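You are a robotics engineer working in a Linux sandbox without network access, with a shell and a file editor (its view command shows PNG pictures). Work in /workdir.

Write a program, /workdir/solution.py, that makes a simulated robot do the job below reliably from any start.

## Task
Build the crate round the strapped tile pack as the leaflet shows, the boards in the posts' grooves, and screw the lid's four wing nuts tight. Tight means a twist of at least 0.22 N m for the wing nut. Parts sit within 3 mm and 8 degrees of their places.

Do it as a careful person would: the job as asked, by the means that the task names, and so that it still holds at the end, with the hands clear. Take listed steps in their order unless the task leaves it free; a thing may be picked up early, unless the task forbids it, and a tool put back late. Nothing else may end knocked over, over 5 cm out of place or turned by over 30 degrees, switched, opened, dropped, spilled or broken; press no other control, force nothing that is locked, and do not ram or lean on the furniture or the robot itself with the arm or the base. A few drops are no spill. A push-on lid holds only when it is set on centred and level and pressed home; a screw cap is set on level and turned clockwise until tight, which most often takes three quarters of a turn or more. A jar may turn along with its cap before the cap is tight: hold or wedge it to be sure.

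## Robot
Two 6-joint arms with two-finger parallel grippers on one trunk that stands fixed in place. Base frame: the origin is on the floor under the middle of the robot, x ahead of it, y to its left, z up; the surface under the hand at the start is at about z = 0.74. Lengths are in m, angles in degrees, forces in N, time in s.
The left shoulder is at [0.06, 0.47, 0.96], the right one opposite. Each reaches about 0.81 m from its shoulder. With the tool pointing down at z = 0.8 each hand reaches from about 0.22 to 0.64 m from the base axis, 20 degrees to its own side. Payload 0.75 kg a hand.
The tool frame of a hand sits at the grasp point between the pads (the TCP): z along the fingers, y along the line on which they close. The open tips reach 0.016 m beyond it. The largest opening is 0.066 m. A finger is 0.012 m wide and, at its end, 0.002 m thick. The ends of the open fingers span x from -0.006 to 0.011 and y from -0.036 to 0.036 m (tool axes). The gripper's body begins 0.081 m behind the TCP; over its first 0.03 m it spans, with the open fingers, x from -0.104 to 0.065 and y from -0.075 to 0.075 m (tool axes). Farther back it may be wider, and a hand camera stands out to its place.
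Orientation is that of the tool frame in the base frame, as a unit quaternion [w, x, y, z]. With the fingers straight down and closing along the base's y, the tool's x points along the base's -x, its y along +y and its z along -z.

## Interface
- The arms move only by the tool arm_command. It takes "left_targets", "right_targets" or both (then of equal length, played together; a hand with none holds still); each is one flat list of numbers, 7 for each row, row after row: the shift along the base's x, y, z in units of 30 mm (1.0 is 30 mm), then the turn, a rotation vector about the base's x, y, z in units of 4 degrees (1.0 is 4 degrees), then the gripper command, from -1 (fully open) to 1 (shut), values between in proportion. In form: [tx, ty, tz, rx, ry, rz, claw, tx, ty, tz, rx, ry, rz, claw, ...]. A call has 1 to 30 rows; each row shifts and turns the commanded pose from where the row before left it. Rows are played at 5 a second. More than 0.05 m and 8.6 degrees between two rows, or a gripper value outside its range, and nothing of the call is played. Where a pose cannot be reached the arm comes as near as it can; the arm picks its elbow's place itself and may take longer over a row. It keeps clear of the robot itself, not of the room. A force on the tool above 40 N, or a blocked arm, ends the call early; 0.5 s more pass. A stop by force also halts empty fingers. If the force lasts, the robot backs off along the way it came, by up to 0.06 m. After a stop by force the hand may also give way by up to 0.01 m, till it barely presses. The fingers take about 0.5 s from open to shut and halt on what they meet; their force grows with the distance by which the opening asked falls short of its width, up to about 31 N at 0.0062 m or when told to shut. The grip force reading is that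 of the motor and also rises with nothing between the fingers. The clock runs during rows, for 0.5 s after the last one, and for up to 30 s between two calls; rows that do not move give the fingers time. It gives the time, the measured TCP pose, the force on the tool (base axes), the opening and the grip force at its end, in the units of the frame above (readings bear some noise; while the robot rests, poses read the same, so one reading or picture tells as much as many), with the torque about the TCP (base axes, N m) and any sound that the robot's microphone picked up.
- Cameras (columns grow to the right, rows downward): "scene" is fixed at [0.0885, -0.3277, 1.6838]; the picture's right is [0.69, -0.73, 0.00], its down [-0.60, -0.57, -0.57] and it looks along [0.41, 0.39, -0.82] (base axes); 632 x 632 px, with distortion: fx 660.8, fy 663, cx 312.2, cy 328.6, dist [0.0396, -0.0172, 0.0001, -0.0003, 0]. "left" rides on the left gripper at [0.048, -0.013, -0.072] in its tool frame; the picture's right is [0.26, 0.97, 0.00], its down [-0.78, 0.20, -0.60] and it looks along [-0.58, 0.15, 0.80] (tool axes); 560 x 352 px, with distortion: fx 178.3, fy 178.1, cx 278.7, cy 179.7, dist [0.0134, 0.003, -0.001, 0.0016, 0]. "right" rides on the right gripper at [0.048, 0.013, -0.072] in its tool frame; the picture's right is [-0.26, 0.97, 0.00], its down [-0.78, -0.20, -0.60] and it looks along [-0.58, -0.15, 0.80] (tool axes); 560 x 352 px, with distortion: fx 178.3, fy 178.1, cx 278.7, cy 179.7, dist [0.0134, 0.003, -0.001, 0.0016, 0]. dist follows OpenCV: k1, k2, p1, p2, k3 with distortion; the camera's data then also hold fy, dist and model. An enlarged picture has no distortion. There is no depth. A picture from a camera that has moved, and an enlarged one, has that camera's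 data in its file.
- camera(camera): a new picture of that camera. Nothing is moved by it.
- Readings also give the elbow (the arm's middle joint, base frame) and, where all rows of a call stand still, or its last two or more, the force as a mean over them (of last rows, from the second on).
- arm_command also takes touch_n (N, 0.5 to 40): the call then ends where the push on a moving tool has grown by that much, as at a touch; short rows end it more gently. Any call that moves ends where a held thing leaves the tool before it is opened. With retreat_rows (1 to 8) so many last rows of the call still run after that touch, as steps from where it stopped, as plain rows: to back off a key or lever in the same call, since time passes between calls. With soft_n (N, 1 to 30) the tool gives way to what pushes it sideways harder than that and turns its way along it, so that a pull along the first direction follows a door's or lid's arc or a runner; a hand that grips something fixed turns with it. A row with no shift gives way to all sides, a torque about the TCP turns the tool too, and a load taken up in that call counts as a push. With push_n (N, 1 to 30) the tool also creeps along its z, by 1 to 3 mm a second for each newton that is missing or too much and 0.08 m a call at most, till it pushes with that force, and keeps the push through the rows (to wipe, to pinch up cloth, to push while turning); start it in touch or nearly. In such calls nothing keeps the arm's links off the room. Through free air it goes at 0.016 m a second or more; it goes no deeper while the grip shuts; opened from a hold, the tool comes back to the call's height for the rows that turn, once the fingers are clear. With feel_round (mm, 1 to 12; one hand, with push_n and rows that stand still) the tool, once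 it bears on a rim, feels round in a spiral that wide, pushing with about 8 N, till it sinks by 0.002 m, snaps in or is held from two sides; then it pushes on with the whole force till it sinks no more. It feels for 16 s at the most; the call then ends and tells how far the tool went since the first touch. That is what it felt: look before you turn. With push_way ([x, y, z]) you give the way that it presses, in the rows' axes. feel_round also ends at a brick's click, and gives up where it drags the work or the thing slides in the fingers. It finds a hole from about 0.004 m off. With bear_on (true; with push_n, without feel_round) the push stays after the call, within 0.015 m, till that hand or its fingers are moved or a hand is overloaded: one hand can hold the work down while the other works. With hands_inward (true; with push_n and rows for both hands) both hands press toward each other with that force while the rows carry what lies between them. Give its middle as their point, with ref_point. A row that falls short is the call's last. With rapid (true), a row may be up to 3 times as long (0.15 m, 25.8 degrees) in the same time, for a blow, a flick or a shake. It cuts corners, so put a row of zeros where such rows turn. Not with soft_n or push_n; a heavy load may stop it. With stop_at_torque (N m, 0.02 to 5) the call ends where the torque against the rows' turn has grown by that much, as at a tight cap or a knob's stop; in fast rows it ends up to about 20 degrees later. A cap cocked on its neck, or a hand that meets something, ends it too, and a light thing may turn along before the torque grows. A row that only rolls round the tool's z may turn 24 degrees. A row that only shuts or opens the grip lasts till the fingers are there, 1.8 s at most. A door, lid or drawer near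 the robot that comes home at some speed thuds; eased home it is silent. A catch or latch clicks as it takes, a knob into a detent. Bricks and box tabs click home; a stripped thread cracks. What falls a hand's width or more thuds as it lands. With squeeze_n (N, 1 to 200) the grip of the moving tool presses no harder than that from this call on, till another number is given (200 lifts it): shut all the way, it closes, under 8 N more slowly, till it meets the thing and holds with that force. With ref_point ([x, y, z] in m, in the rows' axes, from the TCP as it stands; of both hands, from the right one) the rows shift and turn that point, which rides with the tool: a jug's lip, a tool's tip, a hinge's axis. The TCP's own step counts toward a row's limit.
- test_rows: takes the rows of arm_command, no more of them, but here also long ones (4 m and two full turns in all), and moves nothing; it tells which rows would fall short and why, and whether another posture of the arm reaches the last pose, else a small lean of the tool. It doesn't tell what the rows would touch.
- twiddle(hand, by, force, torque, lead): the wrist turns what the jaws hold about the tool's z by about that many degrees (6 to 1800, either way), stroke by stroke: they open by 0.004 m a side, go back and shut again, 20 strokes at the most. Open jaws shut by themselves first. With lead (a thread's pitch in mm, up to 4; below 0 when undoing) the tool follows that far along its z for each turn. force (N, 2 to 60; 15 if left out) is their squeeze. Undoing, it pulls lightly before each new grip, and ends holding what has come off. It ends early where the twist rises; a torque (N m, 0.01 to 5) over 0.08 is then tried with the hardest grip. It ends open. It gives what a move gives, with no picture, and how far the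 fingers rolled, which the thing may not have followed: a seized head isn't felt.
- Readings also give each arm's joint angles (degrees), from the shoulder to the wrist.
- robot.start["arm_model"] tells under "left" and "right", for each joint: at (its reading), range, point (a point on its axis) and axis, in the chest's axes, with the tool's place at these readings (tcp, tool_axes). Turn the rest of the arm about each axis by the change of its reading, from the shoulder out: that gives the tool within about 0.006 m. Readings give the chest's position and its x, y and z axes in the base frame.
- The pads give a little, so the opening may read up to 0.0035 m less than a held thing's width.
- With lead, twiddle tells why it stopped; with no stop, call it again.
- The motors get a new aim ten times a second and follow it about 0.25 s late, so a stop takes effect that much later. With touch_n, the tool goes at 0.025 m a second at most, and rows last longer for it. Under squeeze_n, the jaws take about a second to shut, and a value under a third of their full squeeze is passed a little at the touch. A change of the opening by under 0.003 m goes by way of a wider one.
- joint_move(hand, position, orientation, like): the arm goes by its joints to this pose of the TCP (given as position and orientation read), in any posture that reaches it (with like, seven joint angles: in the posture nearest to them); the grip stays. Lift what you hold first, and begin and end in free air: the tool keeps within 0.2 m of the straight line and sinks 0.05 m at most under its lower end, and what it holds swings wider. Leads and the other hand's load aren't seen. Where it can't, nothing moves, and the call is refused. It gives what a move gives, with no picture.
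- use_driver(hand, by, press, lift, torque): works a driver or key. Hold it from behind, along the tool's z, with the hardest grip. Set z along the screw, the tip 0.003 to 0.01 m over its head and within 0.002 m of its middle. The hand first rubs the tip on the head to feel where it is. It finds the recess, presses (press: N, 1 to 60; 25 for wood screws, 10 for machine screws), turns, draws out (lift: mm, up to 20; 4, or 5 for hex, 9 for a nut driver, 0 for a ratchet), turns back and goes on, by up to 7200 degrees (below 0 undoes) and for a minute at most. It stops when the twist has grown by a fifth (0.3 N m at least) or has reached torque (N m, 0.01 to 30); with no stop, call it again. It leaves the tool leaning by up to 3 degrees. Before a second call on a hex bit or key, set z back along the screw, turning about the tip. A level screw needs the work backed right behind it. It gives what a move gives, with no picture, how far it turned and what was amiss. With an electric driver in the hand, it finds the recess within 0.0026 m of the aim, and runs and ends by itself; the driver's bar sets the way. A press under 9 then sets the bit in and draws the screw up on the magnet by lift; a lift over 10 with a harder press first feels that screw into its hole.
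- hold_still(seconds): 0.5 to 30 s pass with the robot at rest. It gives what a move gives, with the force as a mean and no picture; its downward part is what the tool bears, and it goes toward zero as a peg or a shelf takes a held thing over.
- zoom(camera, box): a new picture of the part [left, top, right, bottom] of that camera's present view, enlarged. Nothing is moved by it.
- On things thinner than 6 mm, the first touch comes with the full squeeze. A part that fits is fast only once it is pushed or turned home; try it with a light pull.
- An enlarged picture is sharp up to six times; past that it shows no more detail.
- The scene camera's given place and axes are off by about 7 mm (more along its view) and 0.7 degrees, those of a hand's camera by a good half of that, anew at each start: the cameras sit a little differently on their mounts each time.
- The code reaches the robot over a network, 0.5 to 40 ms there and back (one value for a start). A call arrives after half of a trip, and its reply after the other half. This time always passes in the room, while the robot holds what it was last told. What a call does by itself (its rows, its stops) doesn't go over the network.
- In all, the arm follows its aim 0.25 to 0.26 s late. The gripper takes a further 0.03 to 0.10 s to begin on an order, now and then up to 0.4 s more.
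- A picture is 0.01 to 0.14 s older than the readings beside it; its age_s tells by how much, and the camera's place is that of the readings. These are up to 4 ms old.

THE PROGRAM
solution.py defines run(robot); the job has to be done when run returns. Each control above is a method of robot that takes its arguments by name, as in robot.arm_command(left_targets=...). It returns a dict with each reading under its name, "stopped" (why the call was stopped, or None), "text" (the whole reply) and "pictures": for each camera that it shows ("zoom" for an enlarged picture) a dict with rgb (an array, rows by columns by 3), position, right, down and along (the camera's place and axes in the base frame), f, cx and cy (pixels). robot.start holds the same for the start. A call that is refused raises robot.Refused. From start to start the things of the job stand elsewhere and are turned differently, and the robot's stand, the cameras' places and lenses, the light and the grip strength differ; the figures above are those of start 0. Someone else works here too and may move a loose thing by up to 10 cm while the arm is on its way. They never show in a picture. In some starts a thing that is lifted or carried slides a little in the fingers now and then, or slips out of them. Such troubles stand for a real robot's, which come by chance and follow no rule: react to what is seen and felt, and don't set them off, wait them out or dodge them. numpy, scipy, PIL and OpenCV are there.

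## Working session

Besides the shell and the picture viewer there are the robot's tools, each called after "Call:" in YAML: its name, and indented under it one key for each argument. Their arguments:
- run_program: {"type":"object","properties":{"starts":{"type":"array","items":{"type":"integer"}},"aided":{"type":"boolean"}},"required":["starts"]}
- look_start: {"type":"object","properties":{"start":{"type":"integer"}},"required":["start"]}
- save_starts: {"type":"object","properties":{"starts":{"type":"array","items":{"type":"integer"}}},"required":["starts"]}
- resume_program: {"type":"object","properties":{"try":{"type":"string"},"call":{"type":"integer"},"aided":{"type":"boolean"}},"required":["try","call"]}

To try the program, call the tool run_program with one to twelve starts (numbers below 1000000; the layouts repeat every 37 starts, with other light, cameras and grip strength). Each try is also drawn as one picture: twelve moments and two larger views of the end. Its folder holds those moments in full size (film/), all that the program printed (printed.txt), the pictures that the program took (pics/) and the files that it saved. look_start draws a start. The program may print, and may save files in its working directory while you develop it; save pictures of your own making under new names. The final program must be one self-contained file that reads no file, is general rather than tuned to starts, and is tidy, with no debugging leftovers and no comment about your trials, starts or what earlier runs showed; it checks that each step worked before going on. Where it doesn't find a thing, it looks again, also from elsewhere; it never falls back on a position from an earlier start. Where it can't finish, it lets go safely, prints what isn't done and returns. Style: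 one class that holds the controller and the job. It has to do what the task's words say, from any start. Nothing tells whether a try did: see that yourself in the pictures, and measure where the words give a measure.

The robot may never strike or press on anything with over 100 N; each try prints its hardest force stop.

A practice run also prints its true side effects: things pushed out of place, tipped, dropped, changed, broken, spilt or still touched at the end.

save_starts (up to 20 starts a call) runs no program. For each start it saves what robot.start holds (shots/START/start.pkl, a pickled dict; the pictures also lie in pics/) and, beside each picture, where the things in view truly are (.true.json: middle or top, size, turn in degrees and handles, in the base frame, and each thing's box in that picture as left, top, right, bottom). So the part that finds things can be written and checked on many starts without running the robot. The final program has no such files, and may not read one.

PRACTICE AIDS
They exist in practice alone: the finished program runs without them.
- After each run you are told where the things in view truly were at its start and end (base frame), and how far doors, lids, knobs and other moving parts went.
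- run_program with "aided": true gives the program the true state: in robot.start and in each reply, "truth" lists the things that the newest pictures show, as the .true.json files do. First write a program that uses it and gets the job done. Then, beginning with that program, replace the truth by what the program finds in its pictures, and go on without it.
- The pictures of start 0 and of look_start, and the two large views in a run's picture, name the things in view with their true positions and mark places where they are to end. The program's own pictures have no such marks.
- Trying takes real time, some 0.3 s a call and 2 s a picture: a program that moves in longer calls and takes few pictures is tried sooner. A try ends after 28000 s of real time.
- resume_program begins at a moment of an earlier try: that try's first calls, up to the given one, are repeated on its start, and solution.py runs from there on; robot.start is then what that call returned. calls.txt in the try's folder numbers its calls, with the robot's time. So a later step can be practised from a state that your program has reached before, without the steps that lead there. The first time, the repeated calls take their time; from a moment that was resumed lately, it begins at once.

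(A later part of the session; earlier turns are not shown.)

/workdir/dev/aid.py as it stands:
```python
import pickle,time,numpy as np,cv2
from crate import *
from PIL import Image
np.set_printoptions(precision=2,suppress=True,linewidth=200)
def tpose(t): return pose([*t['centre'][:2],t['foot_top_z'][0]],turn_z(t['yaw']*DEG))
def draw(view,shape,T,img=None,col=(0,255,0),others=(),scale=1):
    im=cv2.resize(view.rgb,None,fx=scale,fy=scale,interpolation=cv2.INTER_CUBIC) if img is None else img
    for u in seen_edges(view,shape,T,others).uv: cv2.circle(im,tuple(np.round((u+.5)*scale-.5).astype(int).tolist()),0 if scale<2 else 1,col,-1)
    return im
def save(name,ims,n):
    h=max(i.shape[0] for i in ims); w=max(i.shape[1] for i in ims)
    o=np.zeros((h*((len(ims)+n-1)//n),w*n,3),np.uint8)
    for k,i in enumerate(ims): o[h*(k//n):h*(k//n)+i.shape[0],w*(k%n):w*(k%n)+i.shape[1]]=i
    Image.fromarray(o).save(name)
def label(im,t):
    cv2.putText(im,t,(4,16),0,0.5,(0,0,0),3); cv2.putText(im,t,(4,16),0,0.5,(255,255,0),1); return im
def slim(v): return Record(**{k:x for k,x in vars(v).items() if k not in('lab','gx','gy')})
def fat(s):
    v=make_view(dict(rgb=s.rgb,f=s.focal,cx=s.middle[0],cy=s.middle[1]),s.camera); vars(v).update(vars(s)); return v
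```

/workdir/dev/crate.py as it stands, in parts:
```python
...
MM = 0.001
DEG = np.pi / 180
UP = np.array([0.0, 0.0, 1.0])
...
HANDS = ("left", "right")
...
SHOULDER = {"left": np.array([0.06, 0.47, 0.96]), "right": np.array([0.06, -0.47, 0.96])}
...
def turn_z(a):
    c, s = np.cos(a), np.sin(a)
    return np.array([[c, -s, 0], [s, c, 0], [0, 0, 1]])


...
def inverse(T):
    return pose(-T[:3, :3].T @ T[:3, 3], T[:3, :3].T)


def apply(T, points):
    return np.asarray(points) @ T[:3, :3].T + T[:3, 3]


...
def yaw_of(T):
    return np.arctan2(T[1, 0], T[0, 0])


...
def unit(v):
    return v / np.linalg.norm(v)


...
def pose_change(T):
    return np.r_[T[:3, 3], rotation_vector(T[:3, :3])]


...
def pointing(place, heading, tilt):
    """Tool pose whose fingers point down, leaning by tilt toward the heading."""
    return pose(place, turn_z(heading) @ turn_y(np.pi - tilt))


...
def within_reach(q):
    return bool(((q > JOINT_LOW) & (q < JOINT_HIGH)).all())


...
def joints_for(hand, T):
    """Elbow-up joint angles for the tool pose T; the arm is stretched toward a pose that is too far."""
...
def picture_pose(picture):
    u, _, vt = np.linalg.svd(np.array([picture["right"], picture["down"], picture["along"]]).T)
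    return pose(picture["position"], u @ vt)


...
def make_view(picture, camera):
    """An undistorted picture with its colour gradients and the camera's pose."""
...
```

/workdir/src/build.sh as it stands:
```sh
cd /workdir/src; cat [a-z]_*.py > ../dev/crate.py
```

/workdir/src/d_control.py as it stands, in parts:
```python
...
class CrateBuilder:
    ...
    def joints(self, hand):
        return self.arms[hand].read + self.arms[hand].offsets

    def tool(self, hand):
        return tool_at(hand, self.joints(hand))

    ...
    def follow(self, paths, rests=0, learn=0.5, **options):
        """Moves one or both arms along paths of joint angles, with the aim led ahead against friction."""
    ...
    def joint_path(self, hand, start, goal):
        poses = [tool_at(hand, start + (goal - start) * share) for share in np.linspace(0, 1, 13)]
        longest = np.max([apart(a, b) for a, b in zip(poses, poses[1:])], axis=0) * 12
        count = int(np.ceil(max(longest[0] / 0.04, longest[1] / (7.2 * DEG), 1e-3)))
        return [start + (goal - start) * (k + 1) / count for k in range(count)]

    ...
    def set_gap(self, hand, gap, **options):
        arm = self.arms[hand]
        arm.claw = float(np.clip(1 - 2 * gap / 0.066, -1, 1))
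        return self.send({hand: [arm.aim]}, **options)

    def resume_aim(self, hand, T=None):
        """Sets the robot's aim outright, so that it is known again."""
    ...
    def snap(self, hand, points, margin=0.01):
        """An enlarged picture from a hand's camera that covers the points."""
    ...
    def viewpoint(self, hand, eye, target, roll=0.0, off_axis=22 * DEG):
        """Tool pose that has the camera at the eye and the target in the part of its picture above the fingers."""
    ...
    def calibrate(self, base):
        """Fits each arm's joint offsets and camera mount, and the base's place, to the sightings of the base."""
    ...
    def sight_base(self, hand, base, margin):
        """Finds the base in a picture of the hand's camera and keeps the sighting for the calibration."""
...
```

View /workdir/start0/pics/000_scene.png

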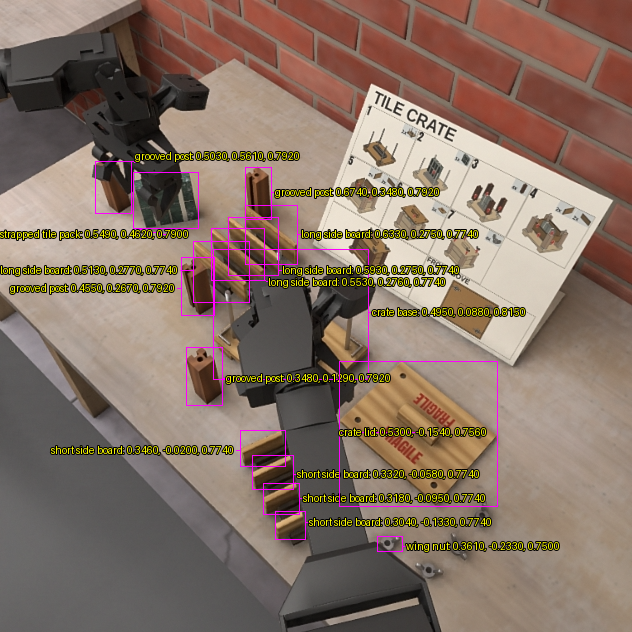

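View /workdir/dev/lay0.png

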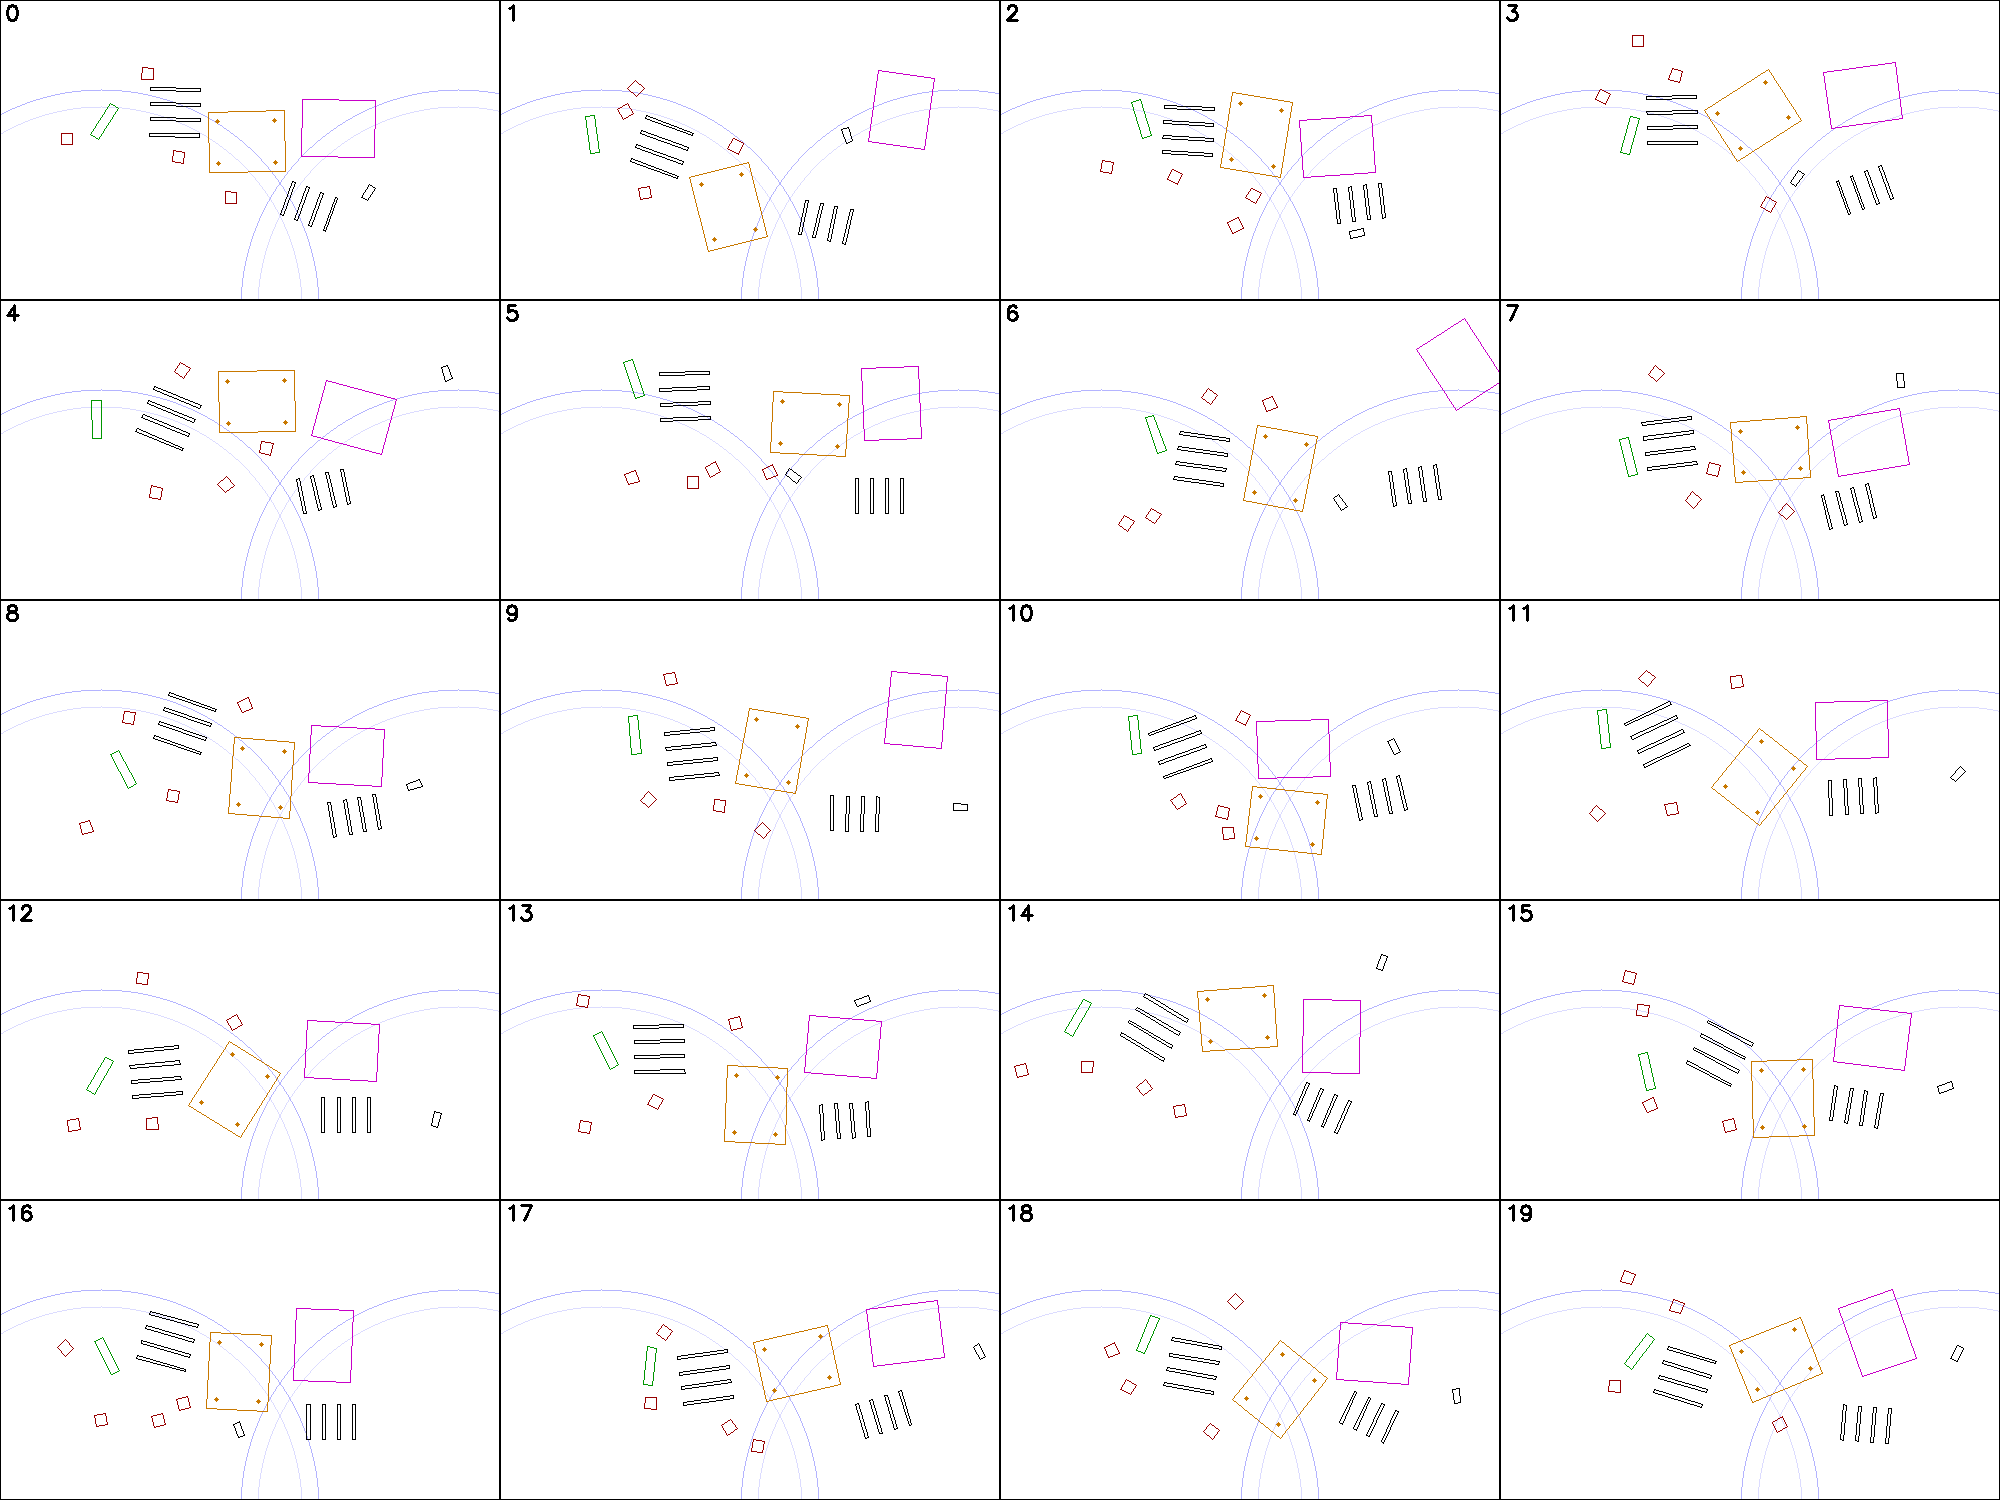

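View /workdir/dev/lay1.png

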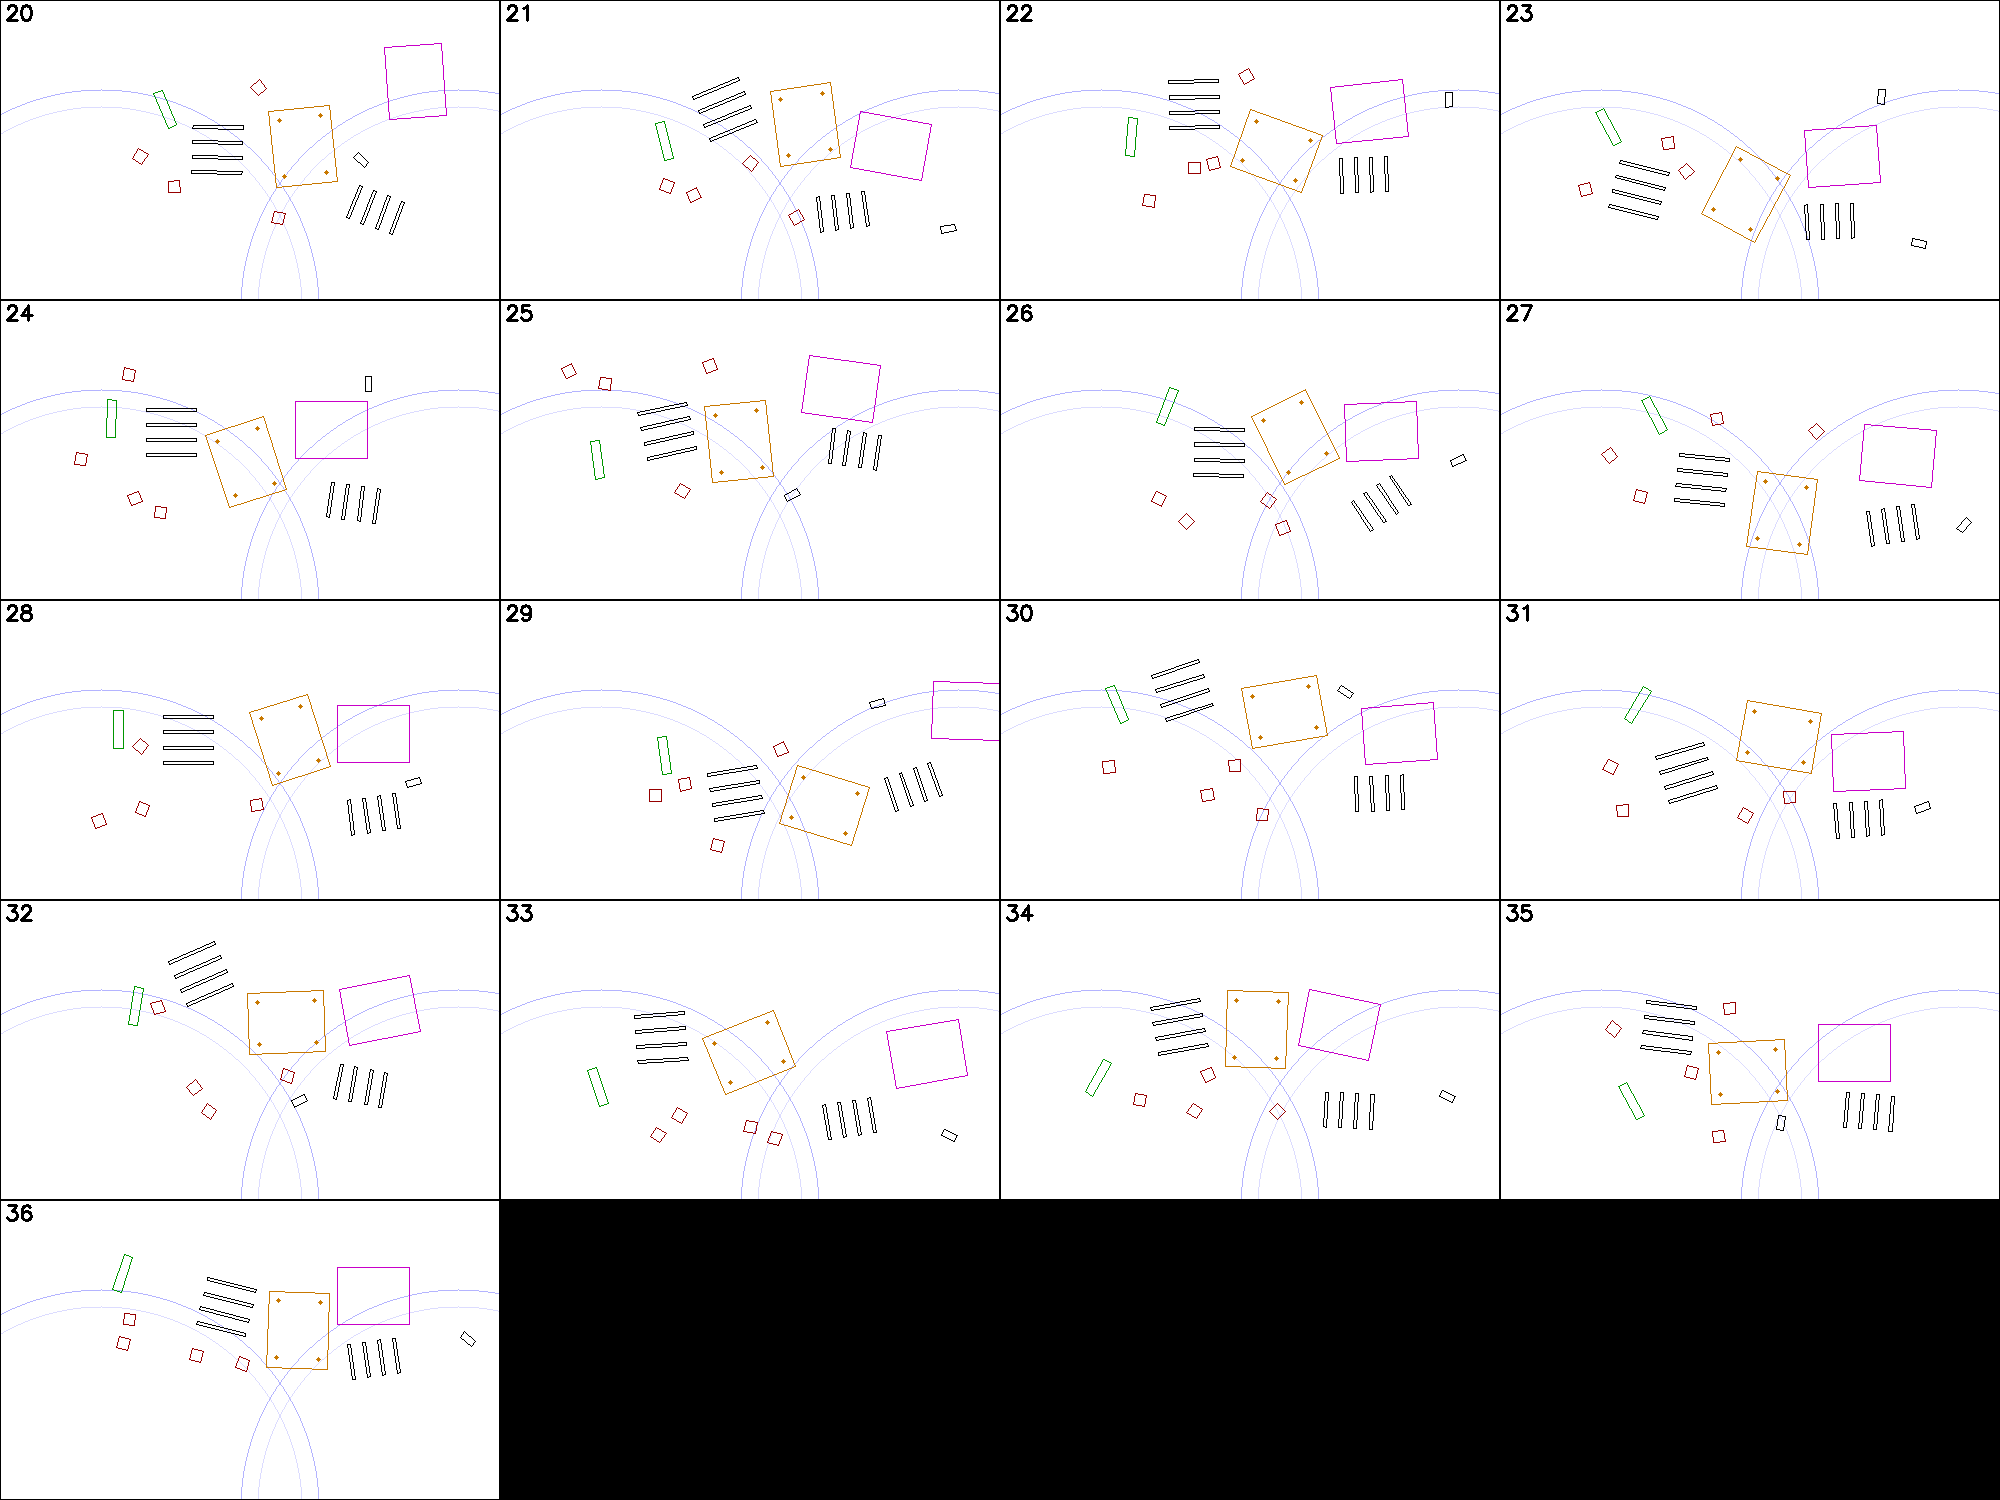

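```bash
cd /workdir; sh src/build.sh; cat > dev/exp.py <<'EOF'
from aid import *
PLAN=[(0,0.36,1.17,0),(-22,0.30,1.22,35),(-20,0.45,1.10,75),(0,0.24,1.08,30),(22,0.32,1.2,-20),(18,0.44,1.09,-70),(0,0.47,1.2,-45),(0,0.46,1.08,5)]
PARK={'left':pointing([0.26,0.62,1.08],35*DEG,0),'right':pointing([0.26,-0.62,1.08],-35*DEG,0)}
TILES={'left':[(0.36,0.15),(0.62,0.15),(0.62,0.52),(0.36,0.52)],'right':[(0.36,-0.12),(0.62,-0.12),(0.62,-0.45),(0.36,-0.45)]}
class Dev(CrateBuilder):
    def go(c,h,T): return c.follow({h:c.joint_path(h,c.joints(h),joints_for(h,T))},rests=1)
    def park(c,hs=HANDS): c.follow({h:c.joint_path(h,c.joints(h),joints_for(h,PARK[h])) for h in hs})
    def scene(c,points):
        lens=c.robot.start['pictures']['scene']; size=np.array(lens['rgb'].shape[1::-1])
        local=apply(inverse(picture_pose(lens)),points); uv=local[:,:2]/local[:,2:]*lens['f']+[lens['cx'],lens['cy']]
        low,high=np.clip(uv.min(0),0,size),np.clip(uv.max(0),0,size)
        half=size*np.clip(((high-low)/size).max(),1/6,1)/2; mid=np.clip((low+high)/2,half,size-half)
        p=c.robot.zoom(camera='scene',box=[int(v) for v in np.round(np.r_[mid-half,mid+half])])['pictures']['zoom']
        return make_view(p,picture_pose(p))
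    def cal(c,h,base):
        sg=1 if h=='left' else -1
        d=base[:3,3]-SHOULDER[h]; az=np.arctan2(d[1],d[0]); n=0
        for k,(a,r,z,roll) in enumerate(PLAN):
            eye=np.r_[SHOULDER[h][:2]+r*turn_z(az+sg*a*DEG)[:2,0],z]
            T=c.viewpoint(h,eye,base[:3,3]+UP*0.05,sg*roll*DEG)
            if not within_reach(joints_for(h,T)): print('skip',h,k); continue
            c.go(h,T); ok=c.sight_base(h,base,0.05 if n<2 else 0.02); n+=ok
            if not ok: print('nosight',h,k)
            base=c.calibrate(base)
        return base
    def look(c,h,target,half,height,back=0.0,side=0.0,roll=0.0,off=12):
        target=np.array(target,float); d=target[:2]-SHOULDER[h][:2]; u=unit(d); v=np.array([-u[1],u[0]])
        for extra in np.arange(0,0.5,0.02):
            T=c.viewpoint(h,np.r_[target[:2]-u*(back+extra)+v*side,target[2]+height],target,roll*DEG,off*DEG)
            q=joints_for(h,T)
            if within_reach(q) and q[2]>45*DEG: break
        else: print('no view',target); return None
        c.go(h,T)
        ring=np.array([[np.cos(a),np.sin(a),0] for a in np.arange(8)*np.pi/4])*half+target
        return c.snap(h,ring,0.0)
EOF
cat > solution.py <<'EOF'
import sys; sys.path.insert(0,'/workdir/dev')
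from exp import *
def run(robot):
    c=Dev(robot); truth=robot.start['truth']; base=tpose([t for t in truth if t['name']=='crate base'][0]); true0=base
    c.park()
    for h in HANDS: c.resume_aim(h)
    out={'truth':truth,'scene':[],'survey':[],'close':[],'grip':[]}
    out['scene'].append(slim(c.scene(np.array(list(itertools.product((0.17,0.75),(-0.28,0.3),(0.74,0.8)))))))
    for h in HANDS:
        base=c.cal(h,base)
        for x,y in TILES[h]:
            v=c.look(h,[x,y,0.77],0.17,0.40)
            if v: out['survey'].append(slim(v))
        seen=set()
        for t in truth:
            if t['name'] in seen or t['name']=='crate base' or (t['centre'][1]>0)!=(h=='left'): continue
            seen.add(t['name']); p=np.array(t['centre']); half={'crate lid':0.13,'wing nut':0.035,'grooved post':0.06,'strapped tile pack':0.08}.get(t['name'],0.14)
            for back,side,roll in((0.02,0,0),(0.15,0.1,0),(0.15,-0.1,0)):
                v=c.look(h,p,half,1.06-p[2],back,side,roll)
                if v: v.name=t['name']; v.truth=t; out['close'].append(slim(v))
        c.park([h])
    print('misfit',c.misfit,'base err',(base-true0)[:3,3]/MM,(yaw_of(base)-yaw_of(true0))/DEG)
    for h in HANDS: print(c.arms[h].offsets/DEG,pose_change(inverse(c.arms[h].stated_mount)@c.arms[h].mount)/([MM]*3+[DEG]*3))
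    place=np.array([0.36,0.03,1.0])
    c.go('right',c.viewpoint('right',np.array([0.30,-0.24,1.08]),place+UP*0.06,0,12*DEG))
    for head,gap in((-100,0.066),(-10,0.066),(-10,0.008),(-190,0.066)):
        c.go('left',pointing(place,head*DEG,0)); c.set_gap('left',gap); c.set_gap('left',gap)
        for pts in (np.array([place+[0,0,-0.03],place+[0,0,0.2]]),np.array([place+[0,0,-0.02],place+[0,0,0.06]])):
            v=c.snap('right',pts,0.01); v.tool=c.tool('left'); v.gap=c.arms['left'].gap; out['grip'].append(slim(v))
    c.park()
    out.update(sightings=c.sightings,arms=c.arms,base=base)
    pickle.dump(out,open('data.pkl','wb'))
EOF
```

```text
(no output)
```

Call:
run_program:
  starts: [0,12]
  aided: true

```text
start 0: the program ran to its end; ended at 156 s after 109 calls; force stops 0; side effects: none; picture: runs/013_start0/film.png
truly, at the start (base frame, m): crate base middle [0.495, 0.088, 0.815], turned -89.0 degrees; strapped tile pack middle [0.549, 0.462, 0.79], turned -33.0 degrees; grooved post middle [0.455, 0.267, 0.792], turned 82.0 degrees; grooved post middle [0.348, 0.129, 0.792], turned -2.0 degrees; grooved post middle [0.674, 0.348, 0.792], turned 88.0 degrees; grooved post middle [0.503, 0.561, 0.792], turned 1.0 degrees; long side board middle [0.513, 0.277, 0.774], turned -91.0 degrees; long side board middle [0.553, 0.276, 0.774], turned -91.0 degrees; long side board middle [0.593, 0.275, 0.774], turned -91.0 degrees; long side board middle [0.633, 0.275, 0.774], turned -91.0 degrees; short side board middle [0.304, -0.133, 0.774], turned -20.0 degrees; short side board middle [0.318, -0.095, 0.774], turned -20.0 degrees; short side board middle [0.332, -0.058, 0.774], turned -20.0 degrees; short side board middle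 [0.346, -0.02, 0.774], turned -20.0 degrees; crate lid middle [0.53, -0.154, 0.756], turned 89.0 degrees; wing nut middle [0.361, -0.233, 0.75], turned -31.0 degrees
truly, at the end (base frame, m): crate base middle [0.495, 0.088, 0.815], turned -89.0 degrees; strapped tile pack middle [0.549, 0.462, 0.79], turned -33.0 degrees; grooved post middle [0.455, 0.267, 0.792], turned 82.0 degrees; grooved post middle [0.348, 0.129, 0.792], turned -2.0 degrees; grooved post middle [0.674, 0.348, 0.792], turned 88.0 degrees; grooved post middle [0.503, 0.561, 0.792], turned 1.0 degrees; long side board middle [0.513, 0.277, 0.774], turned -91.0 degrees; long side board middle [0.553, 0.276, 0.774], turned -91.0 degrees; long side board middle [0.593, 0.275, 0.774], turned -91.0 degrees; long side board middle [0.633, 0.275, 0.774], turned -91.0 degrees; short side board middle [0.304, -0.133, 0.774], turned -20.0 degrees; short side board middle [0.318, -0.095, 0.774], turned -20.0 degrees; short side board middle [0.332, -0.058, 0.774], turned -20.0 degrees; short side board middle [0.346, -0.02, 0.774], turned -20.0 degrees; crate lid middle [0.53, -0.154, 0.756], turned 89.0 degrees; wing nut middle [0.361, -0.233, 0.75], turned -31.0 degrees
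skip left 6
skip right 6
misfit [2.   2.23 2.66 2.09 1.58 1.33 1.02 2.55 3.54 3.17 2.11 2.63 3.24 2.  ] base err [2.96 0.62 0.  ] -0.0039013541723892918
[ 0.19 -0.4   0.37 -0.06 -0.73  2.  ] [-2.41 -1.4  -2.33 -0.02 -0.08  0.03]
[ 1.57  0.71 -0.91 -4.46 -0.2   2.13] [-1.27 -2.64  5.43  0.19  0.23  0.25]

start 12: the program ran to its end; ended at 160 s after 109 calls; force stops 0; side effects: none; picture: runs/013_start12/film.png
truly, at the start (base frame, m): crate base middle [0.37, 0.119, 0.815], turned 148.0 degrees; strapped tile pack middle [0.406, 0.474, 0.79], turned -30.0 degrees; grooved post middle [0.279, 0.336, 0.792], turned 93.0 degrees; grooved post middle [0.662, 0.362, 0.792], turned 84.0 degrees; grooved post middle [0.546, 0.12, 0.792], turned -59.0 degrees; grooved post middle [0.277, 0.543, 0.792], turned -81.0 degrees; long side board middle [0.356, 0.323, 0.774], turned -85.0 degrees; long side board middle [0.395, 0.326, 0.774], turned -85.0 degrees; long side board middle [0.435, 0.329, 0.774], turned -85.0 degrees; long side board middle [0.475, 0.333, 0.774], turned -85.0 degrees; short side board middle [0.303, -0.234, 0.774], turned 0.0 degrees; short side board middle [0.302, -0.194, 0.774], turned 0.0 degrees; short side board middle [0.302, -0.154, 0.774], turned 0.0 degrees; short side board middle [0.302, -0.114, 0.774], turned 0.0 degrees; crate lid middle [0.471, -0.162, 0.756], turned -93.0 degrees; wing nut middle [0.29, -0.411, 0.75], turned -14.0 degrees
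truly, at the end (base frame, m): crate base middle [0.37, 0.119, 0.815], turned 148.0 degrees; strapped tile pack middle [0.406, 0.474, 0.79], turned -30.0 degrees; grooved post middle [0.279, 0.336, 0.792], turned 93.0 degrees; grooved post middle [0.662, 0.362, 0.792], turned 84.0 degrees; grooved post middle [0.546, 0.12, 0.792], turned -59.0 degrees; grooved post middle [0.277, 0.543, 0.792], turned -81.0 degrees; long side board middle [0.356, 0.323, 0.774], turned -85.0 degrees; long side board middle [0.395, 0.326, 0.774], turned -85.0 degrees; long side board middle [0.435, 0.329, 0.774], turned -85.0 degrees; long side board middle [0.475, 0.333, 0.774], turned -85.0 degrees; short side board middle [0.303, -0.234, 0.774], turned 0.0 degrees; short side board middle [0.302, -0.194, 0.774], turned 0.0 degrees; short side board middle [0.302, -0.154, 0.774], turned 0.0 degrees; short side board middle [0.302, -0.114, 0.774], turned 0.0 degrees; crate lid middle [0.471, -0.162, 0.756], turned -93.0 degrees; wing nut middle [0.29, -0.411, 0.75], turned -14.0 degrees
skip left 6
skip right 6
misfit [1.34 1.32 0.81 2.11 1.33 1.17 0.88 1.02 1.69 2.   1.63 2.36 2.55 1.51] base err [ 2.24 -1.44  0.  ] 0.19642009870124222
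[ 0.44 -0.26  0.32 -1.43 -1.36  0.26] [ 2.61 -0.02 -9.72  0.1  -0.08 -0.09]
[ 0.68  0.22 -0.07 -2.39 -0.79  3.88] [-5.8   2.06  5.61  0.19  0.05  0.22]
```

```bash
cd /workdir/dev; cat > v1.py <<'EOF'
from aid import *
d=pickle.load(open('../runs/013_start0/data.pkl','rb'))
save('a.png',[v.rgb for v in d['grip']],3)
save('b.png',[v.rgb for v in d['survey']]+[cv2.resize(d['scene'][0].rgb,(350,350))],3)
save('c.png',[v.rgb for v in d['close']],3)
EOF
python v1.py
```

```text
(no output)
```

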